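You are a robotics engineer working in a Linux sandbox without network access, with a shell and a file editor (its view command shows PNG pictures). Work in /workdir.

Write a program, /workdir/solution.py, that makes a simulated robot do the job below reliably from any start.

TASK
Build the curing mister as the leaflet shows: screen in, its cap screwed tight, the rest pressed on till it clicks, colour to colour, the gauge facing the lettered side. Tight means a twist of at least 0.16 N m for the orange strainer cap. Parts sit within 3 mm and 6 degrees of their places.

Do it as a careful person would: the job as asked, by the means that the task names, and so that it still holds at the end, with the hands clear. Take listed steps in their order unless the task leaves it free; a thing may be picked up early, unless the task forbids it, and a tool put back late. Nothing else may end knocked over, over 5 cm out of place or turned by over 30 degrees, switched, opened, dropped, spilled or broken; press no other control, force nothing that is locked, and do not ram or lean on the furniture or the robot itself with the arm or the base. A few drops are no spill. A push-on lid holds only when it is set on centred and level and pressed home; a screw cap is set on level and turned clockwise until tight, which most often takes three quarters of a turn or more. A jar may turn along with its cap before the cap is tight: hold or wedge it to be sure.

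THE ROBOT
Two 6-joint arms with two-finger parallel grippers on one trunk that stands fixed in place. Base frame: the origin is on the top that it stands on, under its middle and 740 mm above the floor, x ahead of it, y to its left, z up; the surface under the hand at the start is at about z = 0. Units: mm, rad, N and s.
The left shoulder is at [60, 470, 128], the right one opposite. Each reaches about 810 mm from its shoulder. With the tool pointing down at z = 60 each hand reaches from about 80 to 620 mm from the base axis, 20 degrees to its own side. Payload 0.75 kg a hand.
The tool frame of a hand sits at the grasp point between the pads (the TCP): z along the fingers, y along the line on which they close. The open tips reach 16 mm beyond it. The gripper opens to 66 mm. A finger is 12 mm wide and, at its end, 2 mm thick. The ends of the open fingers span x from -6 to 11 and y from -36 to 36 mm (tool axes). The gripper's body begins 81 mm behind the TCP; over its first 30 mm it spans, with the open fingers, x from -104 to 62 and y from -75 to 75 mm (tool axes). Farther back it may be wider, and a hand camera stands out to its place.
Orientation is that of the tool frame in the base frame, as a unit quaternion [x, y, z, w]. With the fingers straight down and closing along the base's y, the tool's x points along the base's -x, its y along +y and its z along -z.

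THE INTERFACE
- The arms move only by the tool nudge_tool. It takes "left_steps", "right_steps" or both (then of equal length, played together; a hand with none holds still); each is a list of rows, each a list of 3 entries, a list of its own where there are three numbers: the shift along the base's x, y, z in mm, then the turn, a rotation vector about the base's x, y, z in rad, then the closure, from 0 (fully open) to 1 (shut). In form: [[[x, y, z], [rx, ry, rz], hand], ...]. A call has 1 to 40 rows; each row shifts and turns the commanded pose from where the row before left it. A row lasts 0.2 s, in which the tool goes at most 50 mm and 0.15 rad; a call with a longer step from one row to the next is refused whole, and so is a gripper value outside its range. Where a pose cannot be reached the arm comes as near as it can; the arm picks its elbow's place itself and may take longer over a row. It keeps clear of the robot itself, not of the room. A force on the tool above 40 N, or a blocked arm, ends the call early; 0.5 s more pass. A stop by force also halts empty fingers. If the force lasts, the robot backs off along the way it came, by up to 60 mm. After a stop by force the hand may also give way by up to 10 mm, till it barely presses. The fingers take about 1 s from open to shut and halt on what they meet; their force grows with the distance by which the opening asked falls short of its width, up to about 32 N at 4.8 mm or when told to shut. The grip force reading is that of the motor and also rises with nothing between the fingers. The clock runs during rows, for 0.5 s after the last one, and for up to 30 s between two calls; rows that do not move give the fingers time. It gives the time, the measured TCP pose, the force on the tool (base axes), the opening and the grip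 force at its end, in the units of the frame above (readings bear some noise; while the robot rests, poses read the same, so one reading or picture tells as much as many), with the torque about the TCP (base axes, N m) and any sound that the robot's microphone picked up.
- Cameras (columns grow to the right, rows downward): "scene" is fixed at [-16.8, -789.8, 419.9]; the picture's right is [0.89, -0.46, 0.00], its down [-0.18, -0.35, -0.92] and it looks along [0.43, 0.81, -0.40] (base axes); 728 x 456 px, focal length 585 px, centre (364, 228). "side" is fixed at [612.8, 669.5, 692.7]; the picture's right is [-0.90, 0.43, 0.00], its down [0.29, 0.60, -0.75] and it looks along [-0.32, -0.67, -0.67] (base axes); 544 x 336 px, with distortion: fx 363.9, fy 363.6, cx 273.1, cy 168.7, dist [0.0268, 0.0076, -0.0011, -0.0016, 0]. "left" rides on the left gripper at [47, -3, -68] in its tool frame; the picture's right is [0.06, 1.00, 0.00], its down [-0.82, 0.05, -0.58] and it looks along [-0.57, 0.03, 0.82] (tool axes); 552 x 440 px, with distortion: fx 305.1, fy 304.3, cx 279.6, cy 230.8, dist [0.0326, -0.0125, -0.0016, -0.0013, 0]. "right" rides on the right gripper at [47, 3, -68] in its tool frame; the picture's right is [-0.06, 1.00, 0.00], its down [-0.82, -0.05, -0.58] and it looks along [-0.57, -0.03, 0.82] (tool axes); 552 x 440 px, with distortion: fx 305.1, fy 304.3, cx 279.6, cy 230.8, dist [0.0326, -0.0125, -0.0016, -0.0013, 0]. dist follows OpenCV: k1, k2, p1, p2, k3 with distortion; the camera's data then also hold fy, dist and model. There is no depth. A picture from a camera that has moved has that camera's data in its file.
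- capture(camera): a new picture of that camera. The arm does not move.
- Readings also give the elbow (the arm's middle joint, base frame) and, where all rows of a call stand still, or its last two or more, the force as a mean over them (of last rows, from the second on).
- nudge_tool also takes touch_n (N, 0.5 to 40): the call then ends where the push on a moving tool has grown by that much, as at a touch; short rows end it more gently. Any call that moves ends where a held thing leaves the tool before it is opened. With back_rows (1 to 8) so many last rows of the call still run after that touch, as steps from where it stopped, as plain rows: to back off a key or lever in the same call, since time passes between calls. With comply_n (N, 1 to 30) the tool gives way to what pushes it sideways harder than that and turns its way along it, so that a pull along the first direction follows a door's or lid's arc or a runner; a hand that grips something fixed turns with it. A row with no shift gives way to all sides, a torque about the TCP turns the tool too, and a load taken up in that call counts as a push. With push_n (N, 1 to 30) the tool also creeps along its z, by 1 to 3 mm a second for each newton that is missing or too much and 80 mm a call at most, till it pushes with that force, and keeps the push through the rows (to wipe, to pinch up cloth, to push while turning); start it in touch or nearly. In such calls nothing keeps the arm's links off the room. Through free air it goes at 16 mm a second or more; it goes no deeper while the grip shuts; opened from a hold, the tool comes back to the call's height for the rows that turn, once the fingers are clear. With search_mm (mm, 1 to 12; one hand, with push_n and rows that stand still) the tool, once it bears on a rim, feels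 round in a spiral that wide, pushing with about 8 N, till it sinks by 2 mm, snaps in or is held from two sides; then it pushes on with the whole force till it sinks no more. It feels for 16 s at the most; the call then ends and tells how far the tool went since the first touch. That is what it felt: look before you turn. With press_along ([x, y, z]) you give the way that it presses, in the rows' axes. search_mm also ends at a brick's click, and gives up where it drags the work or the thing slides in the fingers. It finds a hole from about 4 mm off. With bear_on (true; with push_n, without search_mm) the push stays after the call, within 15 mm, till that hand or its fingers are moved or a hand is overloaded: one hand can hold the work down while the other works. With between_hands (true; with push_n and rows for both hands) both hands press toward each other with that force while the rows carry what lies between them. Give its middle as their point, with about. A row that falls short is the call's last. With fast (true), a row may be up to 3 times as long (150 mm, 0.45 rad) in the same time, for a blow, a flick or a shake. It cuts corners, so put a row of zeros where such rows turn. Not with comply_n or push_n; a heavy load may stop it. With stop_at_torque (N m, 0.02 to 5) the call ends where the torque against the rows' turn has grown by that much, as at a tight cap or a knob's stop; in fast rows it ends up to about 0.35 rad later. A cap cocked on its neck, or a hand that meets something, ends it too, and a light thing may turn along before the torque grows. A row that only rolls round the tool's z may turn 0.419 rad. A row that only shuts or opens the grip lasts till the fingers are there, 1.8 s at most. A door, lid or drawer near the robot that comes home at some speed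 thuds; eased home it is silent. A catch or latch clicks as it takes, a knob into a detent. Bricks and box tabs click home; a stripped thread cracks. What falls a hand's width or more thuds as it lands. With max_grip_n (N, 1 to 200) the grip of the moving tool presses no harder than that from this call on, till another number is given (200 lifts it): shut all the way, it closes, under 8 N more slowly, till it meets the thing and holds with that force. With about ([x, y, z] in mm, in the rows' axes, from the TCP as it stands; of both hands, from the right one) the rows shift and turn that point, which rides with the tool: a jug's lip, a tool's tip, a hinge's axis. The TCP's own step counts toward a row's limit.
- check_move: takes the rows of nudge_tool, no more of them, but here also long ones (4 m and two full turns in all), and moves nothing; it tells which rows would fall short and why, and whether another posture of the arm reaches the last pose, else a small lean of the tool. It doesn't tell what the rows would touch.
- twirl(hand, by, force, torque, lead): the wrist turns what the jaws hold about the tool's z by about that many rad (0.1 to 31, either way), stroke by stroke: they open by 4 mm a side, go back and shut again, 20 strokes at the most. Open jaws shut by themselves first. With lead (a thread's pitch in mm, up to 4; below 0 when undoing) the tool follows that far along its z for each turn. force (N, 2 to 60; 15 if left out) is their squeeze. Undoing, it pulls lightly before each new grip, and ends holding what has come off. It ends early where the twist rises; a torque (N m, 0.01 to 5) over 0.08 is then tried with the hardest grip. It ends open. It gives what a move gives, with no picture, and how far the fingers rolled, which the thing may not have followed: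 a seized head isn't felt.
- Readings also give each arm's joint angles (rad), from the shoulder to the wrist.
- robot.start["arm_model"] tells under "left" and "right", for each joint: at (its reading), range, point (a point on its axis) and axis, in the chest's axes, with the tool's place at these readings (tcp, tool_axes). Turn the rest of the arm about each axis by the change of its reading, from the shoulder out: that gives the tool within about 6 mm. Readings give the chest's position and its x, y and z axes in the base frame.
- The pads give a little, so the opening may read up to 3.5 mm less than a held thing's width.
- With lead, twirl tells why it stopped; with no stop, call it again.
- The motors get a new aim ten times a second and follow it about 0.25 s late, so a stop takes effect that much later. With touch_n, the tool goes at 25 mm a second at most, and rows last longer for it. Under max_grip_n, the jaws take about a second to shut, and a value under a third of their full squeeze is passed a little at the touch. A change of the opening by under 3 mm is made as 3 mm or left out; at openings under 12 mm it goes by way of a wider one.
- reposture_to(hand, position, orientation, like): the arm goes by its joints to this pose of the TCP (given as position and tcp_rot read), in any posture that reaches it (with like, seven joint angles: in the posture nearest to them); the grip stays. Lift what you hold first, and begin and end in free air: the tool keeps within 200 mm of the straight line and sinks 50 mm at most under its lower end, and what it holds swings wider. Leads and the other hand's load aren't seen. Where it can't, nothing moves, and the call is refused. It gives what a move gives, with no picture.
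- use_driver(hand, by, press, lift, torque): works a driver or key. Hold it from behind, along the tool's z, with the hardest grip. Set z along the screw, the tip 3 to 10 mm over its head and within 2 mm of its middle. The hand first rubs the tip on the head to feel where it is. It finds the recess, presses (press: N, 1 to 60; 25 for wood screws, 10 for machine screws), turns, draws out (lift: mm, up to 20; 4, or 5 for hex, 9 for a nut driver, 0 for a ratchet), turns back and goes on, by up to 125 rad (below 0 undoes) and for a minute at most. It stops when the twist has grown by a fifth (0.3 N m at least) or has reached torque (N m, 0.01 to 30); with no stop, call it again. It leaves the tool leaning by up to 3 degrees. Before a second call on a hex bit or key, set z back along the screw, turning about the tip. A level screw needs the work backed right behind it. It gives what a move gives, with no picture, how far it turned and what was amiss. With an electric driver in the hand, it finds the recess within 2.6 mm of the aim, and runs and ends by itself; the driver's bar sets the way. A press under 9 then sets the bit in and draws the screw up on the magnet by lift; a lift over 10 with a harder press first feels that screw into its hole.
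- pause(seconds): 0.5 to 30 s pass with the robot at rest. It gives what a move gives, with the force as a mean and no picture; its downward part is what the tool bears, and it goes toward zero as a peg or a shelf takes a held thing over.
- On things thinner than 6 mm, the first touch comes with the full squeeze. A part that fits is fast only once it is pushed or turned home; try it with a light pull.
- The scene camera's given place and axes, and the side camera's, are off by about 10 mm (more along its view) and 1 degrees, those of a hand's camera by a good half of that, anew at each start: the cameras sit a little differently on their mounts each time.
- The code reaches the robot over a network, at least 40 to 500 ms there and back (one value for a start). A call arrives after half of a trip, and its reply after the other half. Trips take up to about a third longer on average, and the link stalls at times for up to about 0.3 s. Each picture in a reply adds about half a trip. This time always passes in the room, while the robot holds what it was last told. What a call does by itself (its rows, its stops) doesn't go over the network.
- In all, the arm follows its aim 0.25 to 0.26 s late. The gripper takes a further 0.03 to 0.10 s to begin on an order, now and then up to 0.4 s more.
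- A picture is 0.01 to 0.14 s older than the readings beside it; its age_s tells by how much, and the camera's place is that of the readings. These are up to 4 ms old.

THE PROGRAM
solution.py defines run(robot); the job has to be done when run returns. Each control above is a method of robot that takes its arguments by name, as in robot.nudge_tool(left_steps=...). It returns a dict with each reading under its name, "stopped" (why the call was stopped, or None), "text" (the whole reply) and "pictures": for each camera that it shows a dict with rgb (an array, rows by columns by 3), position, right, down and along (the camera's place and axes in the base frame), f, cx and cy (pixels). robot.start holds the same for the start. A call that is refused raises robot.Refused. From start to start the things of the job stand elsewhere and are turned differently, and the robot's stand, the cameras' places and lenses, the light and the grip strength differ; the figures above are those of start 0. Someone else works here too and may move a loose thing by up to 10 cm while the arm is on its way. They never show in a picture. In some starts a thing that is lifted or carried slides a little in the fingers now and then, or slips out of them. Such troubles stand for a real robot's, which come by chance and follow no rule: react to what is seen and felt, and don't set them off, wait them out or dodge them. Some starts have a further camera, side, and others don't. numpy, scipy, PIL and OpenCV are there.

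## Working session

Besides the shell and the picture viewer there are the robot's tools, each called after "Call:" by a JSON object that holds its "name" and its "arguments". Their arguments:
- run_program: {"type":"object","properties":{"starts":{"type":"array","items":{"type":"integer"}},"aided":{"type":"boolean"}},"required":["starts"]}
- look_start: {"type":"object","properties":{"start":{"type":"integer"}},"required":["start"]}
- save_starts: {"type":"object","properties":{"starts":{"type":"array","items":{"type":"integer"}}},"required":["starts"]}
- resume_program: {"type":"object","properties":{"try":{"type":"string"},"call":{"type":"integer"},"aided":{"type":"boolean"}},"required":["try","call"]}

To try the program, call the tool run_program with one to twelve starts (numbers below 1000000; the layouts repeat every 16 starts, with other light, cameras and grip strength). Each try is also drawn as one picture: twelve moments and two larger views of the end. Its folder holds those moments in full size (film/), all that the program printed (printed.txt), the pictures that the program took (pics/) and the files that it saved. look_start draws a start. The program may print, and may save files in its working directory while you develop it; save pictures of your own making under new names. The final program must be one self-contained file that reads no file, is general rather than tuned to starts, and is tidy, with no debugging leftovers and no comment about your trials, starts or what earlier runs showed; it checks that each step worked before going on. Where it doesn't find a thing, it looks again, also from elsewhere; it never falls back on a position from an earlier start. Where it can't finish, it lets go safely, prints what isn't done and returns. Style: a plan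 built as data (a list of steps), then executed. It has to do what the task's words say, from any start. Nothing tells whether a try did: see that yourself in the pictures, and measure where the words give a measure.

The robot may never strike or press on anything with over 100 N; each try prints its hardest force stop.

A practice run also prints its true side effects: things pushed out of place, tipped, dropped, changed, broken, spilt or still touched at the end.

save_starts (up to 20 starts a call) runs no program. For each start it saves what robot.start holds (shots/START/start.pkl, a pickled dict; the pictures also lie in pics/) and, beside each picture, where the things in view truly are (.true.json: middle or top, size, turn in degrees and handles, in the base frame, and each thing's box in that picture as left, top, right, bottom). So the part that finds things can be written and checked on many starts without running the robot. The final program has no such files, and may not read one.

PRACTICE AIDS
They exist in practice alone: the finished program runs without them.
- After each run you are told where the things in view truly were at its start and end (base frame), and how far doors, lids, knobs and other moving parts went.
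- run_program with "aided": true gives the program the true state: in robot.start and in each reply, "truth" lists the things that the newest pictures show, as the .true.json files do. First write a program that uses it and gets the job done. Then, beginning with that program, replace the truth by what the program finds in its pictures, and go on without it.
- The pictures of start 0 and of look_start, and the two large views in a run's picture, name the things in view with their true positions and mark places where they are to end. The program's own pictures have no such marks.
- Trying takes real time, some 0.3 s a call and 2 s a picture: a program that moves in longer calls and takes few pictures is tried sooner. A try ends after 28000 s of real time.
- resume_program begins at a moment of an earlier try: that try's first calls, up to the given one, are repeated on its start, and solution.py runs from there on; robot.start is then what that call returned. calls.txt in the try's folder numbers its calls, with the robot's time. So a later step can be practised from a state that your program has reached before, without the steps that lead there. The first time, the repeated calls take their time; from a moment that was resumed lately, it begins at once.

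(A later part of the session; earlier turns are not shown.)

```bash
cd /workdir; cat src/38_room.py src/40_search.py
```

```text
# ---------------------------------------------------------------- the room, as obstacles

TABLE_USED = 570.0  # To either side of the robot; beyond it lie other people's things.


def solid(pose, half, radius=0.0):
    """A box with these half sizes, widened in x and y by a radius; without width that is a cylinder."""
    return np.r_[inv(pose)[:3].ravel(), half, radius]


def frame_along(axis, position):
    across = unit(np.cross([0.3, 0.5, 0.81], axis))
    return frame(np.c_[across, np.cross(axis, across), axis], position)


def cylinders(shape, pose):
    """Solids that enclose the shape's cones."""
    return [solid(pose @ frame_along(piece[3:6], piece[:3] + piece[3:6] * piece[6] / 2), (0, 0, piece[6] / 2), piece[7:9].max())
            for piece in shape.cones]


def distances(solids, points):
    """Signed distance from each point to each solid."""
    solids = solids.astype(np.float32)
    x, y, z = (abs(points.astype(np.float32) @ solids[:, 4 * i:4 * i + 3].T + solids[:, 4 * i + 3]) - solids[:, 12 + i]
               for i in range(3))
    across = np.hypot(np.maximum(x, 0), np.maximum(y, 0)) + np.minimum(np.maximum(x, y), 0) - solids[:, 15]
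    return np.hypot(np.maximum(across, 0), np.maximum(z, 0)) + np.minimum(np.maximum(across, z), 0)


def clearance(solids, centres, radii, enough=30.0):
    """For each set of spheres, its distance from the solids, counted up to `enough`."""
    solids, least = np.array(solids), np.full(len(centres), enough)
    for group in np.array_split(np.arange(len(radii)), -(-len(radii) // 8)):
        points = centres[:, group]
        middle = points.mean(1)
        extent = (norm(points - middle[:, None]) + radii[group]).max(1)
        near = distances(solids, middle) < (extent + least)[:, None]
        for index in np.nonzero(near.any(0))[0]:
            rows = near[:, index]
            gaps = distances(solids[index:index + 1], points[rows].reshape(-1, 3)).reshape(-1, len(group)) - radii[group]
            least[rows] = np.minimum(least[rows], gaps.min(1))
    return least


def gripper_spheres(width):
    """Rows of centre and radius in the tool frame: the fingers, and the rest with some margin."""
    fingers, rest = [], [(53, 0, -82, 15), (38, 0, -97, 15), (20, 0, -85, 17), (-20, 0, -85, 17), (-7, 0, -120, 40),
                         (-7, 0, -155, 42), (0, 0, -195, 44), (0, 0, -225, 42), (-50, 0, -122, 21)]
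    for side in (-1, 1):
        for back in (1.2, 5, 10, 17, 26, 37, 50):
            radius = min(10, 1 + 0.22 * back)
            fingers += [(x, side * (width / 2 + PAD_SLOPE * back + radius), FINGER_TIP - back, radius)
                        for x in np.linspace(-2.5 - 0.365 * back + 0.7 * radius, 7.4 + 0.22 * back - 0.7 * radius, 3)]
        rest += [(x, side * (width / 2 + 18), -62, 16) for x in (-13, 12)] + [(-97, side * 10, -122, 21), (-75, side * 10, -110, 21)]
        rest += [(x, side * y, -85, 19) for x in (-8, 8) for y in (14, 39, 64)]
    return np.array(fingers), np.array(rest, float)


def foot_room(side, joints):
    """About how far the hand is from the zone around the arm's foot that the robot keeps it out of."""
    foot, spheres = shift(*shoulder(side)[:2]), np.array([(0, 0, -29, 49), (0, 0, -90, 70), (-100, 0, -115, 20)], float)
    return clearance([solid(foot, (0, 0, 45), 100), solid(foot, (0, 0, 134), 24)],
                     apply(forward(side, joints), spheres[:, :3]), spheres[:, 3], 100.0)


def shape_spheres(shape, pose):
    """Spheres that roughly fill the shape."""
    rows = []
    for piece in shape.cones:
        radius, length = piece[7:9].max(), piece[6]
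        inset = min(0.6 * radius, length / 2)
        for height in np.linspace(inset, length - inset, int((length - 2 * inset) / radius + 1.9)) if length > 5 else ():
            rows.append([*apply(pose, piece[:3] + piece[3:6] * height), radius])
    return np.array(rows)


class Room:
    """What is known of the things on the table."""

    def __init__(self, calibration):
        self.calibration, self.parts = calibration, make_parts()
        self.board, self.assembly = None, block_shape()

    @property
    def block(self):
        return self.calibration.block

    def seat(self, part, block=None):
        return (self.block if block is None else block) @ shift(*part.seat)

    def on_spigot(self, part, pose):
        """Whether the part, at this pose, only needs pressing down."""
        miss = between(self.seat(part), pose)
        askew = tilt_of(pose) if part.round else norm(miss[3:])
        return part.ledge > 0 and norm(miss[:2]) < 3 and miss[2] < part.entry - 2 and askew < 6 * DEG

    def set_fitted(self, part, fitted):
        part.fitted, part.pose = fitted, None
        self.assembly = block_shape([other for other in self.parts.values() if other.fitted])

    def loose(self, but=None):
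        return [part for part in self.parts.values() if part.pose is not None and part is not but]

    def unseen_risers(self):
        return [part for part in self.parts.values() if part.pose is None and part.length > 70 and not (part.fitted or part.held)]

    def scene(self, near, but=None):
        """The things that can hide what is at a point."""
        return [(self.assembly, self.block)] * bool(norm(self.block[:3, 3] - near) < 300) + [
            (part.shape, part.pose) for part in self.loose(but) if norm(part.middle() - near) < 60 + part.length]

    def floors(self):
        board = [] if self.board is None else [solid(self.board @ shift(z=-BOARD_TOP), (*BOARD_HALF, BOARD_TOP))]
        return [solid(shift(z=-50), (3000, 3000, 50))] + board

    def things(self, but=None):
        """The robot's fixed parts and all that has been found, with room for what has not."""
        found = [solid(shift(z=50), (0, 0, 55), 55), solid(shift(-20, 20, 400), (0, 0, 400), 65)]
        for side in SIDES.values():
            foot = shift(*shoulder(side)[:2])
            found += [solid(foot, (0, 0, 22), 108), solid(foot, (0, 0, 330), 66),
                      solid(shift(y=side * (TABLE_USED + 540)), (2000, 500, 100))]
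        if self.board is None:
            return found + [solid(shift(450), (350, 600, 140)), solid(shift(700), (130, 400, 310))]
        leaflet = self.board @ shift(180, 0, -BOARD_TOP) @ turn(Y, 30 * DEG) @ shift(40, 0, 150)
        found += [solid(leaflet, (43, 218, 165)), solid(self.board @ shift(450), (70, 2000, 2000)),
                  solid(self.block @ shift(z=-13), (*BLOCK_HALF, 13))]
        unseen = [part.length for part in self.unseen_risers()]
        found += [solid(self.board @ shift(*peg), (0, 0, max(unseen + [12])), 5 + 6 * bool(unseen)) for peg in PEGS]
        return found + cylinders(self.assembly, self.block) + [
            piece for part in self.loose(but) for piece in cylinders(part.shape, part.pose)]

    def beyond_board(self, points):
        """How far the points are outside the board's outline; negative inside."""
        return (abs(apply(inv(self.board), points)[..., :2]) - BOARD_HALF).max(-1)

    def beyond_block(self, points):
        return (abs(apply(inv(self.block), points)[..., :2]) - BLOCK_HALF).max(-1)

    def ground(self, points):
        return np.where(self.beyond_block(points) < 0, BLOCK_TOP, BOARD_TOP * (self.beyond_board(points) < 0))

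    def gap(self, part, poses):
        """How far the part hovers over what it would rest on."""
        cones = part.shape.cones
        ends = apply(poses, np.vstack([cones[:, :3] + cones[:, 3:6] * cones[:, 6:7] * share for share in (0, 0.5, 1)]))
        radii = np.r_[cones[:, 7], cones[:, 7:9].mean(1), cones[:, 8]]
        slants = np.tile(norm(rotate(poses, cones[:, 3:6])[..., :2]), 3)
        return (ends[..., 2] - radii * slants - self.ground(ends)).min(-1)

    def in_work_area(self, points):
        """True around the board, off the robot's feet and the leaflet."""
        x, y = np.moveaxis(apply(inv(self.board), points)[..., :2], -1, 0)
        feet = np.minimum(*[norm(points[..., :2] - shoulder(side)[:2]) for side in SIDES.values()])
        return ((self.beyond_board(points) < 190) & (feet > 105) & (norm(points[..., :2]) > 50)
                & (abs(points[..., 1]) < TABLE_USED) & ~((x > 182) & (abs(y) < 212)))
# ---------------------------------------------------------------- finding things in pictures

def resting_poses(part, states):
    """Poses from rows of: middle x, y, z, heading, tilt, roll."""
    x, y, z, yaw, tilt, roll = states.T
    return shift(x, y, z) @ turn(Z, yaw) @ turn(Y, tilt) @ turn(Z, roll) @ shift(z=-part.length / 2)


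def level_poses(states):
    return shift(*states.T[:3]) @ turn(Z, states[:, 3])


def colour_patches(view, cells, material, smallest, largest):
    """Pixel lists of the connected patches of a material's colour whose area (mm^2) is plausible."""
    evidence = EVIDENCE[cells, MATERIALS.index(material)]
    mask = cv2.morphologyEx((evidence > 0.3).astype(np.uint8), cv2.MORPH_OPEN, np.ones((3, 3), np.uint8))
    count, labels, stats, centres = cv2.connectedComponentsWithStats(mask)
    falls = -rotate(view.camera, view.rays(centres))[:, 2]
    areas = stats[:, cv2.CC_STAT_AREA] * ((view.camera[2, 3] - 25) / np.maximum(falls, 0.01) / view.focal[0]) ** 2
    return [np.argwhere(labels[top:top + height, left:left + width] == label)[:, ::-1] + [left, top]
            for label, (left, top, width, height, _) in enumerate(stats)
            if label and falls[label] > 0.3 and smallest < areas[label] < largest]


def lay_over(view, patch, shape, material, poses):
    """The x and y shifts that put the material, or a piece of it, roughly onto the patch."""
    points, _, _, materials = shape.skin
    pieces = shape.cones[shape.cones[:, 9] == MATERIALS.index(material)]
    centres = np.vstack([pieces[:, :3] + pieces[:, 3:6] * pieces[:, 6:7] / 2, points[materials == MATERIALS.index(material)].mean(0)])
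    points = apply(poses, RANDOM.choice(centres, len(poses))[:, None])[:, 0]
    share = RANDOM.random((len(poses), 1)) ** 2
    rays = rotate(view.camera, view.rays(share * RANDOM.choice(patch, len(poses)) + (1 - share) * patch.mean(0)))
    eye = view.camera[:3, 3]
    return (eye + rays * ((points[:, 2] - eye[2]) / rays[:, 2])[:, None] - points)[:, :2]


def climb(states, score, jitter, apart, keep, least=3, tries=30):
    """Random local search; returns the best few states that differ by more than `apart`."""
    for spread in (1.0, 0.6, 0.35, 0.2, 0.0):
        scores, best = score(states), []
        while len(best) < keep and np.isfinite(scores).any():
            best.append(states[scores.argmax()])
            steps = states - best[-1]
            steps[:, 3:] = wrap(steps[:, 3:])
            scores[(abs(steps) < apart).all(1)] = -np.inf
        states = np.repeat(best, tries, axis=0)
        states = np.vstack([best, states + RANDOM.normal(size=states.shape) * jitter * spread])
        keep = max(least, keep - 1)
    return np.array(best)


def search_block(shape, view, others, last_pose):
    """The best fit of the block anywhere in the view."""
    seeds, guesses = [], [last_pose]
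    for patch in sorted(colour_patches(view, view.cells, "block", 1500, 1e5), key=len)[-3:]:
        states = np.c_[np.zeros((300, 2)), np.full(300, BLOCK_TOP), RANDOM.uniform(-np.pi, np.pi, 300)]
        states[:, :2] = lay_over(view, patch, shape, "block", level_poses(states))
        seeds.append(states)
    if seeds:
        best = climb(np.vstack(seeds), lambda states: agreement(shape, level_poses(states), view)[1],
                     [14, 14, 0, 0.12], [25, 25, 1, 0.4], keep=7)
        guesses += [pose @ turn(Z, angle) for pose in level_poses(best) for angle in (0, np.pi)]
    return max((fit_edges(shape, guess, [view], stiffness((15, 15, 15, 4, 4, 4)), others, (12, 8, 5, 3, 2, 2))
                for guess in guesses), key=lambda fit: fit.support ** 2 * np.sqrt(fit.count))


def search_board(views, block, assembly):
    """The fit of the board that lies under the block, with its pegs on the far side."""
    def wood_within(states):
        return np.array([wood @ (abs(apply(inv(pose), points)[:, :2]) < BOARD_HALF).all(1) for pose in level_poses(states)])

    points = block[:3, 3] * [1, 1, 0] + RANDOM.uniform([-350, -650, BOARD_TOP], [350, 650, BOARD_TOP], (15000, 3))
    cells = [view.cells_at(view.pixels(apply(inv(view.camera), points)), without(view, [(assembly, block)], 3)) for view in views]
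    wood = EVIDENCE[cells, MATERIALS.index("wood")].sum(0).clip(-1, 1)
    states = np.r_[block[:2, 3], BOARD_TOP, 0] + RANDOM.uniform(-1, 1, (150, 4)) * [120, 200, 0, 0.1]
    for spread in (1.0, 0.3):
        states = climb(states, wood_within, spread * np.array([25, 40, 0, 0.05]), [5, 5, 1, 0.02], keep=3, least=1)
    return fit_edges(BOARD, level_poses(states)[0], views, stiffness((20, 20, 0.01, 0.001, 0.001, 3)), [(assembly, block)], (12, 8, 5))


def without(view, scene, grow, cells=None):
    """The view's colour cells, less those that the scene explains."""
    mask = view.silhouette([(shape, inv(view.camera) @ pose) for shape, pose in scene], grow)
    return np.where(mask, UNSEEN, view.cells if cells is None else cells)


def halo(part, poses, view, cells):
    """Evidence for the part's colour just outside of it, which speaks for a larger thing."""
    points, normals, areas, materials = (values[::2] for values in part.shape.skin)
    poses = inv(view.camera) @ poses
    points, normals = apply(poses, points + 3.5 * normals), rotate(poses, normals)
    sideways = abs((points * normals).sum(-1)) < 0.3 * norm(points)
    evidence = EVIDENCE[view.cells_at(view.pixels(points), cells), materials]
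    return (2 * areas * sideways * np.maximum(evidence, 0)).sum(-1)


def search_part(room, part, views, masked, allowed, effort):
    """For each way of resting, the poses that match the colours best; `allowed` vets the middle's place."""
    def score(states):
        poses, total = resting_poses(part, states), np.zeros(len(states))
        for view, cells in zip(views, masked):
            shown = view.shows(view.pixels(apply(inv(view.camera), states[:, :3])), -20)
            if shown.any():
                total[shown] += agreement(part.shape, poses[shown], view, cells)[1] - halo(part, poses[shown], view, cells)
        return np.where(allowed(states[:, :3]), total - 0.1 * abs(total) * (room.gap(part, poses) / 4) ** 2, -1e9)

    def seeds(tilt, count):
        found = [np.zeros((0, 6))]
        for view, colour, patch in patches:
            states = np.c_[np.zeros((count, 2)), np.full(count, 20.0), RANDOM.uniform(-np.pi, np.pi, count),
                           np.full(count, tilt), RANDOM.choice([-90, 90], count) * DEG]
            for _ in range(2):
                states[:, :2] += lay_over(view, patch, part.shape, colour, resting_poses(part, states))
                states[:, 2] -= room.gap(part, resting_poses(part, states)) * RANDOM.choice([1, 1, 1, 0.5], count)
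            found.append(states[allowed(states[:, :3])])
        return np.vstack(found)

    def nearly_allowed(view, patch):
        ray, eye = rotate(view.camera, view.rays(patch.mean(0))), view.camera[:3, 3]
        return allowed(eye + ray * (20 - eye[2]) / ray[2] + RANDOM.normal(size=(30, 3)) * [part.length / 3, part.length / 3, 0]).any()

    patches = [(view, colour, patch) for view, cells in zip(views, masked) for colour in part.colours
               for patch in colour_patches(view, cells, colour, 40, 6000) if nearly_allowed(view, patch)]
    spin = 0 if part.round else 0.3
    stances = [(part.lying, 40, [4, 4, 2.5, 0.3, 0.1, 0], 6, 3), (0, 8 if part.round else 24, [4, 4, 2, spin, 0, 0], 3, 2)]
    stances += [(np.pi, 8, [4, 4, 2, 0, 0, 0], 2, 1)] * part.stands_on_head
    guesses = []
    for tilt, count, jitter, keep, least in stances:
        states, keep, least = seeds(tilt, count * effort), keep * effort, least * effort
        if tilt == 0 and len(states) and part.round:
            on_pegs = np.c_[apply(room.board, np.c_[PEGS, [part.length / 2] * len(PEGS)]), np.zeros((len(PEGS), 3))]
            states = np.vstack([states, on_pegs])
        if len(states):
            best = climb(states, score, jitter, [9, 9, 30, 0.9 if jitter[3] else 9, 0.7, 9 if part.round else 1], keep, least, 24)
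            guesses += list(zip(score(best), resting_poses(part, best)))
    top = max([value for value, _ in guesses], default=0)
    return [pose for value, pose in guesses if value > min(0.4 * top, top - 300)]


def search_seat(room, part, views, masked):
    """The poses that match the colours best for a part that is stuck on its seat, too high or askew."""
    def poses(states):
        x, y, z, pitch, roll, spin = states.T
        return room.seat(part) @ shift(x, y, z + part.entry / 2) @ turn(Y, pitch) @ turn(X, roll) @ turn(Z, spin)

    def score(states):
        total = sum(agreement(part.shape, poses(states), *pair)[1] - halo(part, poses(states), *pair) for pair in zip(views, masked))
        return total - 1e9 * (norm(states[:, :3] / [7, 7, 0.7 * part.entry]) > 1)

    spread = np.array([2, 2, part.entry / 3, 0.25, 0.25, 0 if part.round else 1])
    states = RANDOM.normal(size=(400, 6)) * spread
    upright = np.outer(np.linspace(-0.5, 0.5, 7), [0, 0, part.entry, 0, 0, 0])
    return [*poses(climb(states, score, spread / 3, [3, 3, 4, 0.15, 0.15, 0.3], keep=4, least=2)),
            poses(upright)[score(upright).argmax()]]


def turned_over(part, pose):
    return pose @ shift(z=part.length) @ turn(Y, np.pi)


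def socket_shows(part, pose, views):
    """Positive where the end at the part's origin shows the sharp rim of a bore, negative where it is plainly closed."""
    angles = np.linspace(0, 2 * np.pi, 24, endpoint=False)
    circles = (part.bore + np.linspace(-1.5, 1.5, 13))[:, None, None] * np.c_[np.cos(angles), np.sin(angles), np.zeros(24)]
    total = 0.0
    for view in views:
        seen = inv(view.camera) @ pose
        facing, pixels = unit(seen[:3, 3]) @ seen[:3, 2], view.pixels(apply(seen, circles))
        shown, greys = (view.cells_at(pixels) != UNSEEN).all(0), np.log(view.sample(pixels).mean(2) + 8)
        if facing > 0.3 and shown.sum() >= 12:
            total += (facing - 0.2) * min(np.percentile(abs(greys[6:] - greys[:-6]).max(0)[shown], 30) - 0.15, 0.2)
    return total


def right_way_round(part, pose, views):
    """For a part whose two ends differ only by its bore: positive where the views agree with the pose."""
    return socket_shows(part, pose, views) - socket_shows(part, turned_over(part, pose), views) if part.bore else 0.0


def resting_prior(part, pose):
    """How firmly a fit is tied to the pose in which the part rests."""
    if abs(pose[2, 2]) > 0.75:
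        sway = 0.5 if abs(pose[2, 2]) > 0.998 else 4
        return stiffness((5, 5, 2, sway, sway, 0.5 if part.round else 30))
    return stiffness((5, 5, 2, 0.5, 4, 20), turn(Z, heading(pose[:, 2])))


def judge(room, part, guess, views, masked, reaches=(8, 5, 3, 2)):
    """How well the guess fits, from 0 to 1, once it is refined in the views that show it best; and its new pose."""
    seen = np.array([agreement(part.shape, guess, *pair) for pair in zip(views, masked)])
    worth = seen[:, 0] / norm(np.array([view.camera[:3, 3] for view in views]) - guess[:3, 3]) ** 2
    chosen = [index for index in np.argsort(worth)[-3:] if worth[index] > 0.25 * worth.max()]
    fit = fit_edges(part.shape, guess, [views[index] for index in chosen], resting_prior(part, guess),
                    room.scene(guess[:3, 3], part), reaches, play=0.8 if len(chosen) > 1 else 0.01)
    area, colour = sum((np.array(agreement(part.shape, fit.pose, views[index], masked[index])) for index in chosen), np.zeros(2))
    return fit.support * min(1, fit.count / 40) * (0.7 + 0.3 * colour / max(area, 1)), fit.pose


def locate(room, parts, views, allowed, on_block=False, effort=1):
    """The merit and pose of those parts that are found in the views, at places that allowed(part, points) admits."""
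    def match(part):
        guesses = search_part(room, part, views, masked, lambda points: allowed(part, points), effort)
        if on_block and allowed(part, part.middle(room.seat(part))[None])[0]:
            guesses += search_seat(room, part, views, masked)
        return max([judge(room, part, guess, views, masked) for guess in guesses], key=lambda result: result[0], default=(0, None))

    known = [(Shape(room.assembly.cones) if on_block else room.assembly, room.block)]
    known += [(part.shape, part.pose) for part in room.loose() if part not in parts]
    masked = [without(view, known, 4) for view in views]
    matches, found = {part: match(part) for part in parts}, {}
    while matches:
        part = max(matches, key=lambda part: matches[part][0] + 0.002 * part.length)
        merit, pose = matches.pop(part)
        if merit > 0.4:
            if part.bore and right_way_round(part, pose, views) + 0.02 * pose[2, 2] < 0:
                pose = turned_over(part, pose)
            found[part] = merit, pose
            masked = [without(view, [(part.shape, pose)], 4, cells) for view, cells in zip(views, masked)]
            for other, (_, place) in matches.items():
                if place is not None and distances(np.array(cylinders(part.shape, pose)), other.middle(place)[None]).min() < 12:
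                    matches[other] = match(other)
    return found


def find_in_hand(part, grasp, view, others):
    """The fit of a held part, looked for around the pose in the tool frame that it should have."""
    def slid(states):
        x, _, z, pitch = states.T
        return view.tool @ shift(x + PAD[0], 0, z + PAD[2]) @ turn(Y, pitch) @ shift(*-PAD) @ grasp

    prior = stiffness((4, 0.6, 4, 1.5, 8, 1.5 if part.round else 3), view.tool)
    fits = [fit_edges(part.shape, view.tool @ grasp, [view], prior, others, (14, 9, 5, 3, 2, 2))]
    if fits[0].support < 0.7:
        states = RANDOM.normal(size=(400, 4)) * [5, 0, 5, 0.3]
        states[:100, :3] = 0
        best = climb(states, lambda states: agreement(part.shape, slid(states), view)[1] - halo(part, slid(states), view, None),
                     [2, 0, 2, 0.1], [4, 1, 4, 0.15], keep=4)
        fits += [fit_edges(part.shape, guess, [view], prior, others, (9, 5, 3, 2, 2)) for guess in slid(best)]
    return max(fits, key=lambda fit: fit.support * min(1, fit.count / 40) + 0.15 * (fit is fits[0]))
```

```bash
cd /workdir; cat src/70_watching.py src/90_plan.py
```

```text
# ---------------------------------------------------------------- getting about and looking

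class Watcher:
    """Moves the arms through the room, one at a time, and keeps the room's model up to date."""

    def __init__(self, robot):
        self.calibration = Calibration()
        self.room = Room(self.calibration)
        self.arms = [Arm(robot, hand, self.calibration) for hand in SIDES]
        self.planner = Planner(self.room, self.arms)
        self.active, self.block_in_doubt = None, False
        self.rejected, self.last_seen, self.surveys_for = [], {}, []

    @staticmethod
    def rest_joints(arm):
        return arm.joints_for(shift(270, -440 * arm.side, 290) @ turn(Y, np.pi))

    def park(self):
        if self.active:
            self.travel(self.active, self.rest_joints(self.active))
            self.active = None

    def use(self, arm):
        if arm is not self.active:
            self.park()
            self.active = arm

    def travel(self, arm, joints, width=None):
        """Goes to the joint readings by a clear way, after parking the other arm; the fingers may open on the way."""
        self.use(arm)
        arm.take_aim()
        if width is not None and width < arm.width:
            arm.set_width(width)
        path = self.planner.path(arm, joints, arm.width)
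        if not arm.follow(path):
            arm.straight(shift(z=30) @ arm.tool)
            raise Setback("the arm was stopped on its way")
        if width is not None and width > arm.width + 3:
            arm.set_width(width)

    def nearest_arm(self, point):
        return min(self.arms, key=lambda arm: norm(point - shoulder(arm.side)) - 60 * (arm is self.active))

    def look_at(self, arm, point, distance, elevation, earlier=(), but=None):
        self.use(arm)
        self.travel(arm, self.planner.viewpoint(arm, point, distance, elevation, earlier, but), None if arm.held else OPEN_WIDTH)
        return arm.look()

    def get_ready(self):
        """Parks the arms and finds out how the cameras sit on the hands."""
        for arm in self.arms:
            arm.follow([self.rest_joints(arm)], free=False)
        for arm in self.arms:
            arm.take_aim()
            for angle in np.array([0, 50, -50, 100]) * DEG:
                arm.follow([self.rest_joints(arm) + [0, 0, 0, 0, 0, angle]])
                views, widths = [], []
                for width in (28, OPEN_WIDTH):
                    arm.set_width(width)
                    views.append(arm.look())
                    widths.append(arm.width)
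                mount = fit_mount(views, widths, arm.given_mount)
                if mount is not None:
                    arm.mount = mount
                    break
            else:
                raise Setback("the fingers do not show in the pictures")

    def others_than_block(self, arm, view):
        held = [(arm.held.shape, view.tool @ arm.grasp)] if arm.held else []
        return held + [(part.shape, part.pose) for part in self.room.loose() if self.room.beyond_block(part.middle()) < 80]

    def take_in(self, arm, view, fit):
        """Calibrates on a fit of the block, if it is a good one; a very good one may overrule what was known."""
        good = fit.support > 0.5 and fit.count > 14 and self.calibration.observe(arm.hand, view.reading, view.tool, fit)
        if not good and fit.support > 0.65 and fit.count > 100 and abs(fit.pose[2, 3] - BLOCK_TOP) < 12:
            self.calibration.loosen_all()
            good = self.calibration.observe(arm.hand, view.reading, view.tool, fit)
        arm.place_view(view)
        return good

    def block_in_place(self, arm, view, extra=()):
        fit = fit_edges(self.room.assembly, self.room.block, [view], stiffness((8, 8, 8, 3, 3, 3)),
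                        self.others_than_block(arm, view) + list(extra), (12, 8, 5, 3, 2, 2))
        return self.take_in(arm, view, fit)

    def find_block(self, arm, count, anew=True):
        """Looks at the block from several sides. anew: it may be anywhere; else only this arm's calibration is in doubt."""
        room, views, good = self.room, [], 0
        middle = room.block[:3, 3] if room.block[2, 3] else np.array([380, 40, BLOCK_TOP])
        for attempt in range(count + 5):
            target = room.block[:3, 3] if good else middle + RANDOM.normal(size=3) * [20, 40, 0] * min(attempt, 3)
            views.append(self.look_at(arm, target, 230 if good else 330, 52 if good else 62, views))
            if good and self.block_in_place(arm, views[-1]):
                good += 1
            else:
                fit = search_block(room.assembly, views[-1], self.others_than_block(arm, views[-1]), room.block)
                if fit.support > 0.62 and fit.count > 150:
                    if anew or attempt > count:
                        self.calibration.restart_block(fit.pose)
                        good = 0
                    good += self.take_in(arm, views[-1], fit)
            if good >= count:
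                return views
        raise Setback("the block is not to be seen")

    def sweep(self, arm, places):
        return [self.look_at(arm, np.array([x, 40 - arm.side * y, 15.0]), 270, 62) for x, y in places]

    def note(self, found):
        for part, (_, pose) in found.items():
            part.pose, part.confirmed = pose, False

    def admits(self, part, points, centre=None, radius=np.inf):
        """Where a part may be: in the work area, near the centre, and not where a close look has ruled it out."""
        allowed = self.room.in_work_area(points) & (norm(points[:, :2] - (0 if centre is None else centre[:2])) < radius)
        for other, place in self.rejected:
            allowed &= (other is not part) | (norm(points - place) > 15)
        return allowed

    def survey(self):
        """Calibrates both arms on the block, then finds the board and all loose parts."""
        room, views = self.room, []
        for arm in self.arms:
            views += self.find_block(arm, 4 if room.board is None else 2, anew=not views)[:2]
            views += self.sweep(arm, ((470, 210), (500, 400), (320, 430), (170, 330), (300, 260), (170, 130)))
        for view in views:
            self.arms[view.hand == "right"].place_view(view)
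        if room.board is None:
            room.board = search_board(views, room.block, room.assembly).pose
        for on_block in (False, True):
            missing = [part for part in room.parts.values() if not (part.fitted or part.held) and (part.pose is None or not on_block)]
            for part in missing:
                part.pose = None
            self.note(locate(room, missing, views, self.admits, on_block, 4 if len(missing) < 4 else 1))
        self.rejected = [(part, place) for part, place in self.rejected if part.pose is not None]

    def search_near(self, part, centre):
        """Looks for a part that has moved or fallen."""
        arm, views = self.nearest_arm(centre), []
        for _ in range(2):
            views.append(self.look_at(arm, centre * [1, 1, 0] + [0, 0, 15], 270, 65, views))
        for on_block in (False, True):
            if part.pose is None:
                self.note(locate(self.room, [part], views, lambda part, points: self.admits(part, points, centre, 220), on_block, 3))

    def inspect(self, part):
        """Makes sure from close by what the part is and how it rests."""
        room, centre, views = self.room, part.middle(), []
        arm = self.nearest_arm(centre)
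        for elevation in (55, 42, 70):
            if len(views) < 2:
                with suppress(Setback):
                    views.append(self.look_at(arm, centre, 125 + 0.6 * part.length, elevation, views, part))
        rivals = [other for other in room.parts.values() if not (other.fitted or other.confirmed or other is part)
                  and (other.pose is None or set(other.colours) & set(part.colours) and norm(other.middle() - centre) > 70)]
        part.pose = None
        found = locate(room, [part] + rivals, views, lambda other, points: norm(points - centre) < (60 if other is part else 20),
                       room.beyond_block(centre) < 30) if views else {}
        found = {other: match for other, match in found.items() if match[0] > (0.45 if other is part else 0.6)}
        self.note(found)
        for other in found:
            other.confirmed = True
        if part not in found:
            self.rejected.append((part, centre))
            self.last_seen[part] = centre

    def find(self, part):
        """Sees to it that the part's pose is known for sure."""
        surveys = self.surveys_for.count(part)
        for _ in range(8):
            if part.pose is not None and part.confirmed:
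                return
            if part.pose is not None:
                self.inspect(part)
            elif part in self.last_seen:
                self.search_near(part, self.last_seen.pop(part))
            elif self.surveys_for.count(part) <= min(surveys, 3):
                self.surveys_for.append(part)
                self.survey()
        if part.pose is None or not part.confirmed:
            raise Setback("it is not to be found")
# ---------------------------------------------------------------- the plan

@dataclass(frozen=True)
class Step:
    action: str
    part: str = None
    after: str = None


ROUNDS = 6
RISERS = ("green", "yellow", "red")
PREPARATION = [Step("get_ready"), Step("survey")]
PLAN = [[Step("drop_in", "screen")],
        [Step("screw_on", "strainer cap", after="screen")],
        [Step("press_on", colour + " riser") for colour in RISERS],
        [Step("press_on", colour + " nozzle", after=colour + " riser") for colour in RISERS],
        [Step("press_on", "gauge")],
        [Step("press_on", colour + " knob") for colour in RISERS],
        [Step("press_on", "hose tail"), Step("press_on", "drain cap")]]


def attempt(builder, step):
    """Tries a step once; returns what went wrong, or None."""
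    parts = builder.room.parts
    if step.after and not parts[step.after].fitted:
        return f"the {step.after} has to come first"
    try:
        getattr(builder, step.action)(*[parts[step.part]] if step.part else [])
    except Exception as trouble:
        for remedy in (builder.recover, builder.recover, builder.recover, builder.finish):
            with suppress(Exception):
                remedy()
                break
        return str(trouble) or repr(trouble)


def work_off(builder, steps):
    """Tries the steps in turn, those that fail a few times over; returns what went wrong with those that are left."""
    troubles = dict.fromkeys(steps)
    for _ in range(ROUNDS):
        troubles = {step: trouble for step in troubles if (trouble := attempt(builder, step))}
    return troubles


def run(robot):
    builder, troubles = Builder(robot), {}
    for step in PREPARATION:
        troubles = troubles or work_off(builder, [step])
    if troubles:
        troubles |= {step: "not begun" for stage in PLAN for step in stage}
    else:
        left_over = [step for stage in PLAN for step in work_off(builder, stage)]
        troubles = work_off(builder, left_over)
    troubles |= work_off(builder, [Step("finish")])
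    for step, trouble in troubles.items():
        print(f"not done: {step.part or step.action}: {trouble}")
```

```bash
cd /workdir; cat src/80_building.py
```

```text
# ---------------------------------------------------------------- handling the parts

GRIP_FORCE = 200
# With this grip the pads slip on the cap at about twice the twist asked for, so the thread cannot strip.
TURNING_GRIP_FORCE = 10
THREAD_LENGTH, THREAD_PITCH, CAP_ROOM = 6.0, 2.0, 23.0
CAP_HEIGHTS = (0, THREAD_LENGTH, 2 * THREAD_LENGTH)
PUSHES, HARDEST_PUSH = (4, 9, 14, 18, 22, 26, 30), 29.0
GRIP_PLAY, LEDGE_PLAY = 1.25, 6.0
# Where a socket is tried, one after the other: ahead and to the side of where the spigot is seen.
TRIED_OFFSETS = ((0, 0), (-1.6, 0), (-0.8, 1.6), (-0.8, -1.6), (1.6, 0), (-3.2, 0), (1, 2), (1, -2))


class Builder(Watcher):
    """The steps of the job; each checks its result and raises a Setback where it is not right."""

    def pick(self, part, leg):
        arm, part.pose = leg.arm, part.pose @ leg.spin
        planned = part.pose @ leg.grip
        self.travel(arm, arm.joints_for(planned @ shift(z=-BACK_OFF)), self.planner.opening(arm, part, planned, leg.radius))
        view = arm.look()
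        merit, pose = judge(self.room, part, part.pose, [view], [view.cells], (18, 12, 8, 5, 3, 2))
        part.confirmed = False
        if merit < 0.45:
            raise Setback("it is not where it was")
        part.pose, pads = pose, apply(pose @ leg.grip, PAD)
        target = shift(*pads) @ turn(Z, between(planned, pose @ leg.grip)[5]) @ frame(planned[:3, :3], 0) @ shift(*-PAD)
        if self.planner.grip_costs(arm, part, target[None], leg.radius, LIFT, lenient=True)[0] >= NEVER:
            raise Setback("the grip is blocked")
        arm.straight(target @ shift(z=-18))
        arm.settle(target @ shift(z=-18), apply(target, PAD - [0, 0, 18]), 1.5, 3.0, tries=3)
        arm.straight(shift(z=1.0) @ target, 5.0)
        arm.settle(target, pads, 1.2, 1.3, tries=4, free=False)
        if norm(apply(arm.tool, PAD) - pads) > 5:
            self.let_go(arm, part, leg.radius)
            raise Setback("the hand does not get there")
        arm.set_width(0, max_grip_n=GRIP_FORCE)
        if not -4.5 < arm.width - 2 * leg.radius < 2:
            self.let_go(arm, part, max(leg.radius, arm.width / 2))
            raise Setback("the fingers did not close on it")
        arm.held, arm.radius, arm.grasp = part, leg.radius, inv(arm.tool) @ pose
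        arm.grasp[1, 3] -= apply(inv(arm.tool), pads)[1]
        part.held, part.pose = True, None
        if leg.spot is not None or not self.room.on_spigot(part, pose):
            arm.straight(shift(z=LIFT) @ arm.tool, 6.0)
        self.look_in_hand(arm)

    def look_in_hand(self, arm):
        """Measures how the part sits in the fingers, and returns the picture."""
        part, view = arm.held, arm.look()
        if arm.width < 2 * arm.radius - 6:
            self.forget_held(arm)
            raise Setback("it slipped out of the fingers")
        fit = find_in_hand(part, arm.grasp, view, [(self.room.assembly, self.room.block)])
        if fit.support < 0.4 or fit.count < 20:
            raise Setback("it does not sit in the fingers as it should")
        arm.grasp = inv(view.tool) @ fit.pose
        if right_way_round(part, fit.pose, [view]) < -0.04:
            arm.grasp = turned_over(part, arm.grasp)
            raise Setback("it is the other way round")
        return view

    def forget_held(self, arm):
        """Notes that the part has left the hand, somewhere near it."""
        part, arm.held = arm.held, None
        part.held = part.confirmed = False
        self.last_seen[part] = part.middle(arm.tool @ arm.grasp)
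        if norm(self.last_seen[part] - part.middle(self.room.seat(part))) < 30:
            part.pose = self.room.seat(part)

    def open_fingers(self, arm, part, radius):
        arm.relax()
        arm.set_width(self.planner.opening(arm, part, arm.tool, radius), max_grip_n=GRIP_FORCE)
        if arm.held:
            self.forget_held(arm)

    def let_go(self, arm, part, radius):
        self.open_fingers(arm, part, radius)
        arm.straight(shift(z=3) @ arm.tool @ shift(z=-BACK_OFF), 6.0)

    def set_down(self, arm, spot, measure=True):
        """Puts the held part on the table, to take it again in another way."""
        part = arm.held
        spot = self.planner.best_spin(arm, arm.radius, spot, LIFT)
        self.travel(arm, arm.joints_for(shift(z=LIFT) @ spot @ inv(arm.grasp)))
        if measure:
            self.look_in_hand(arm)
        target = spot @ inv(arm.grasp)
        arm.straight(shift(z=6) @ target)
        arm.settle(shift(z=4) @ target, spot[:3, 3] + [0, 0, 4], 4.0, 2.5, tries=2)
        for depth in (3, 6, 9):
            arm.straight(shift(z=-depth) @ target, 2.0, free=False)
            if arm.tool[2, 3] - target[2, 3] > 2.5 - depth and arm.tool[2, 3] - target[2, 3] < 1.5:
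                break
        rest = arm.tool @ arm.grasp
        self.let_go(arm, part, arm.radius)
        view = arm.look()
        merit, part.pose = judge(self.room, part, frame(spot[:3, :3], [*rest[:2, 3], spot[2, 3]]), [view], [view.cells], (14, 9, 5, 3, 2))
        part.confirmed = merit > 0.55

    def sight(self, arm):
        """Measures the held part and the block in one picture."""
        self.calibration.loosen_block()
        if not self.block_in_place(arm, self.look_in_hand(arm)):
            self.block_in_doubt = True
            raise Setback("the block is not where it was")

    def over_seat(self, arm):
        """The held part's origin in the frame of its seat."""
        return (inv(self.room.seat(arm.held)) @ arm.tool @ arm.grasp)[:3, 3]

    def lower_onto(self, arm, is_in=lambda arm: True):
        """Brings the held part over its spigot or well and feels it a few millimetres in, till the given check agrees."""
        part, room = arm.held, self.room
        spin = inv(room.seat(part)) @ self.planner.best_spin(arm, arm.radius, room.seat(part), part.entry + LIFT)

        def aim(height, offset=(0, 0)):
            place = room.seat(part) @ shift(z=part.entry + height) @ spin
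            tool = place @ inv(arm.grasp)
            ahead = unit(np.cross(tool[:3, 1], [0, 0, 1]))
            aside = shift(*ahead * np.sign(ahead @ tool[:3, 2]) * offset[0] + tool[:3, 1] * offset[1])
            return aside @ tool, (aside @ place)[:3, 3]

        def sight():
            self.sight(arm)
            if self.planner.grip_costs(arm, part, aim(3 - part.entry)[0][None], arm.radius, part.entry, lenient=True)[0] >= NEVER:
                raise Setback("it has shifted in the fingers")

        self.travel(arm, arm.joints_for(aim(LIFT)[0]))
        sight()
        if part.bore > 10:
            arm.settle(*aim(LIFT - 5), 2.0, 3.0)
        for offset in TRIED_OFFSETS:
            arm.straight(aim(7)[0], 6.0)
            sight()
            arm.settle(*aim(4, offset), 0.6, 1.8)
            if self.over_seat(arm)[2] > part.entry + 12:
                raise Setback("something is in the way")
            for radius, force in ((1.8, 4), (3.2, 5)):
                arm.wiggle_to(*aim(-2.5, offset), radius, force)
                if self.over_seat(arm)[2] < part.entry - 3:
                    if is_in(arm):
                        return
                    break
        raise Setback("it does not go in")

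    def slides_in(self, arm):
        """Lowers the held part on into its well; whether it is then seen upright and well inside."""
        arm.straight(shift(z=-self.over_seat(arm)[2]) @ arm.tool, 2.0, free=False)
        self.sight(arm)
        return self.over_seat(arm)[2] < arm.held.entry / 2 and tilt_of(arm.tool @ arm.grasp) < 12 * DEG

    @staticmethod
    def bear_down(arm, point, depth, play):
        """Presses straight down on a point that is to sink by about the depth, harder and harder; True once it has clicked.

        Gives up where the point strays by more than the play, since then something slides.
        """
        sunk, in_tool = arm.joints_for(shift(z=-depth) @ arm.tool), apply(inv(arm.tool), point)
        for force in PUSHES:
            went = apply(arm.tool, in_tool) - point
            if arm.clicked or max(norm(went[:2]), -went[2] - depth) > play:
                break
            if not arm.follow([sunk + arm.wind_up(point, force)], free=False) or arm.push > HARDEST_PUSH:
                break
        return arm.clicked

    def press_home(self, arm):
        """Presses the held part down on its spigot."""
        part = arm.held
        if not self.bear_down(arm, (arm.tool @ arm.grasp)[:3, 3], self.over_seat(arm)[2], GRIP_PLAY):
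            arm.relax()
            self.sight(arm)
            if self.over_seat(arm)[2] > part.entry - 2.5:
                raise Setback("it does not go in")
            self.press_on_ledge(arm, part, max(self.over_seat(arm)[2], 1) + 4)

    def press_on_ledge(self, arm, part, height):
        """For a part that slides in the fingers: lets go of it, shuts the fingers this high over its ledge and presses on that."""
        self.open_fingers(arm, part, arm.radius)
        ledge = apply(self.room.seat(part), np.array([0, 0, part.ledge]))
        tips = apply(arm.tool, np.array([[x, 0, FINGER_TIP] for x in (-2.5, 7.4)]))
        target = shift(*(ledge - apply(arm.tool, PAD))[:2], ledge[2] + height - tips[:, 2].min()) @ arm.tool
        arm.straight(target, 4.0)
        arm.settle(target, ledge + [0, 0, height], 1.0, 1.5, tries=4)
        arm.set_width(0)
        self.bear_down(arm, ledge, height + arm.tool[2, 3] - target[2, 3], LEDGE_PLAY)

    def fit_on_seat(self, arm, part, view, heights=(0,)):
        """The part's step from its seat as the picture shows it, or None if it does not show there."""
        room = self.room
        self.calibration.loosen_block()
        if not self.block_in_place(arm, view, [(part.shape, room.seat(part))]):
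            return None
        seat, prior = room.seat(part), stiffness((1, 1, 4, 2, 2, 0.5 if part.round else 10))
        fit = max((fit_edges(part.shape, seat @ shift(z=height), [view], prior, [(room.assembly, room.block)], (9, 6, 4, 3, 2))
                   for height in heights), key=lambda fit: fit.support)
        return between(seat, fit.pose) if fit.support > 0.45 and fit.count > 15 else None

    def sits_right(self, arm, part, heights=(0,)):
        """Whether the part is seen on its seat, from where the hand is or from one of two other sides."""
        views = [arm.look()]
        while True:
            miss = self.fit_on_seat(arm, part, views[-1], heights)
            if miss is not None and norm(miss[:3] - [0, 0, np.clip(miss[2], 0, max(heights))]) < 3 and norm(miss[3:]) < 6 * DEG:
                return True
            if len(views) == 3:
                return False
            views.append(self.look_at(arm, part.middle(self.room.seat(part)), 140 + 0.6 * part.length, 40, views, part))

    def still_on(self, part, heights=(0,)):
        """Whether the part was put on in an earlier attempt and is there; if it is not, it counts as loose again."""
        if part.fitted:
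            self.room.set_fitted(part, False)
            part.pose, part.confirmed, there = self.room.seat(part), False, True
            try:
                arm = self.nearest_arm(part.middle())
                self.look_at(arm, part.middle(), 140 + 0.6 * part.length, 50, but=part)
                there = self.sits_right(arm, part, heights)
            finally:
                if there:
                    self.room.set_fitted(part, True)
        return part.fitted

    def take(self, part, aside=False):
        """Picks the part up, and sets it down again unless that grip serves at its seat. Returns the leg, or None."""
        self.find(part)
        leg = self.planner.route(part, aside)
        if leg:
            posture = leg.arm.joints_for(part.pose @ leg.spin @ leg.grip)
            leg.arm.failed_postures.append(posture)
            self.pick(part, leg)
            leg.arm.failed_postures.pop()
            if leg.spot is not None:
                self.set_down(leg.arm, leg.spot)
        return leg

    def make_room(self, part):
        """For a part that cannot be taken: finds the risers that may be in the way, or moves a part that is."""
        unseen = self.room.unseen_risers()
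        if unseen:
            self.find(unseen[0])
        elif not any(self.take(other, aside=True) for other in self.planner.in_the_way(part)):
            raise Setback("no grip leads to the seat")

    def bring_to_block(self, part):
        """Fetches the part, by way of the table where one grip does not do, and returns the arm that holds it."""
        for _ in range(6):
            leg = self.take(part)
            if leg is None:
                self.make_room(part)
            elif leg.spot is None:
                return leg.arm
        raise Setback("no grip leads to the seat")

    def release_on_seat(self, arm, part):
        """Lets go of the part and says whether it then sits right."""
        part.pose = self.room.seat(part)
        self.let_go(arm, part, arm.radius)
        return self.sits_right(arm, part)

    def leave_on_seat(self, part):
        """Counts the part as fitted, and lets go of it if it is still held."""
        if part.held:
            self.let_go(self.active, part, self.active.radius)
        self.room.set_fitted(part, True)

    def press_on(self, part):
        if self.still_on(part):
            return
        for arm in self.arms:
            arm.heard = ""
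        try:
            arm = self.bring_to_block(part)
            if not self.room.on_spigot(part, arm.tool @ arm.grasp):
                self.lower_onto(arm)
            self.press_home(arm)
            if not self.release_on_seat(arm, part):
                raise Setback("it is not seen on its seat")
        finally:
            if any(arm.clicked for arm in self.arms):
                self.leave_on_seat(part)
        if not part.fitted:
            raise Setback("it does not click")

    def drop_in(self, part):
        arm = self.bring_to_block(part)
        self.lower_onto(arm, self.slides_in)
        if not self.release_on_seat(arm, part):
            raise Setback("it is not seen in the well")
        self.room.set_fitted(part, True)

    def screw_on(self, part):
        if not self.still_on(part, CAP_HEIGHTS):
            arm = self.bring_to_block(part)
            self.lower_onto(arm)
            self.let_go(arm, part, arm.radius)
        self.room.set_fitted(part, False)
        part.pose = self.room.seat(part) @ shift(z=THREAD_LENGTH)
        try:
            self.tighten(part)
        finally:
            self.room.set_fitted(part, True)
        self.find_block(self.active, 2)

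    def tighten(self, part):
        """Turns the cap stroke by stroke, till it is down and has twice in a row resisted."""
        arm, tools = self.planner.stroke(part)
        twists, height, resisted = [], THREAD_LENGTH, 0
        for _ in range(int(8 * 72 / len(tools))):
            height = self.grip_cap(arm, part, tools[0], height)
            twists.append(self.turn_cap(arm, part, tools, height, twists))
            resisted = resisted + 1 if np.isnan(twists[-1][-1]) else 0
            self.let_go(arm, part, CAP_ROOM)
            if resisted >= 2 and height < THREAD_LENGTH / 2:
                return
            if resisted >= 4:
                break
        raise Setback("it does not screw down")

    def grip_cap(self, arm, part, tool, height):
        """Takes the cap with a grip that can slip, and returns how high it is over its seat."""
        target = self.room.seat(part) @ shift(z=height) @ tool
        self.travel(arm, arm.joints_for(target @ shift(z=-BACK_OFF)), self.planner.opening(arm, part, target, CAP_ROOM))
        miss = self.fit_on_seat(arm, part, arm.look(), CAP_HEIGHTS)
        if miss is None:
            self.block_in_doubt = True
            raise Setback("it is not seen on the well")
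        part.pose = self.room.seat(part) @ shift(z=miss[2])
        target = part.pose @ tool
        arm.straight(target)
        arm.settle(target, apply(target, PAD), 1.0, 1.5, tries=4)
        arm.set_width(0, max_grip_n=TURNING_GRIP_FORCE)
        return miss[2]

    def turn_cap(self, arm, part, tools, height, earlier):
        """One stroke. Returns the twist after each step, and NaN from where it has risen above that of earlier strokes."""
        tools = part.pose @ tools
        pads, width = apply(tools[0], PAD), arm.width
        tools = shift(*(apply(arm.tool, PAD) - pads)) @ tools
        steps = tools[1:len(tools) - (len(tools) - 1) % 3].reshape(-1, 3, 4, 4)
        twists, rises = np.full(len(steps) + 1, np.nan), [0]
        for index, step in enumerate(steps):
            went = arm.follow(list(arm.joints_for(step) + arm.wind_up(pads, 3 * (height > THREAD_LENGTH - THREAD_PITCH))), free=False)
            usual = [stroke[index] for stroke in earlier if not np.isnan(stroke[index])]
            twists[index] = arm.twist(pads)
            rises.append(twists[index] - np.median(usual or twists[:index + 1]))
            if not went or rises[-1] > 0.22 or min(rises[-2:]) > 0.12 or arm.width < width - 2:
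                twists[max(index - 1, 0):] = np.nan
                return twists
        twists[-1] = 0
        return twists

    def put_aside(self, arm):
        """Puts the held part down wherever its grip allows."""
        part, options = arm.held, []
        for stack, cost in self.planner.placements(part):
            poses = stack.reshape(-1, 4, 4)
            options += zip(self.planner.grip_costs(arm, part, poses @ inv(arm.grasp), arm.radius, LIFT) + cost, poses)
        cost, pose = min(options, key=lambda option: option[0])
        if cost < NEVER:
            self.set_down(arm, pose, measure=False)
            part.confirmed = False
        else:
            pose = arm.tool @ arm.grasp
            spot = min(self.planner.free_spots(part), key=lambda spot: norm(spot - shoulder(arm.side)))
            pose = shift(*(spot - part.middle(pose))) @ pose
            pose = shift(z=-self.room.gap(part, pose)) @ pose
            self.travel(arm, arm.joints_for(shift(z=LIFT) @ pose @ inv(arm.grasp)))
            arm.straight(shift(z=2) @ pose @ inv(arm.grasp), free=False)
            self.let_go(arm, part, arm.radius)

    def finish(self):
        """Empties the hands, if need be where they are, and takes them out of the way."""
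        for arm in self.arms:
            if arm.held:
                self.use(arm)
                self.let_go(arm, arm.held, arm.radius)
        self.park()

    def recover(self):
        """After a setback: gets clear, finds the block again if need be, and empties the hands."""
        arm = self.active
        if arm:
            arm.relax()
            if arm.held and self.planner.clearance(arm, arm.joints[None], arm.width, loaded=True)[0] < 12:
                arm.straight(shift(z=LIFT) @ arm.tool, 4.0, free=False)
        for arm in self.arms:
            if arm.held and arm.width < 2 * arm.radius - 6:
                self.forget_held(arm)
        if self.block_in_doubt:
            self.find_block(min(self.arms, key=lambda arm: (arm.held is not None, arm is not self.active)), 2)
            self.block_in_doubt = False
        for arm in self.arms:
            if arm.held:
                self.put_aside(arm)
```

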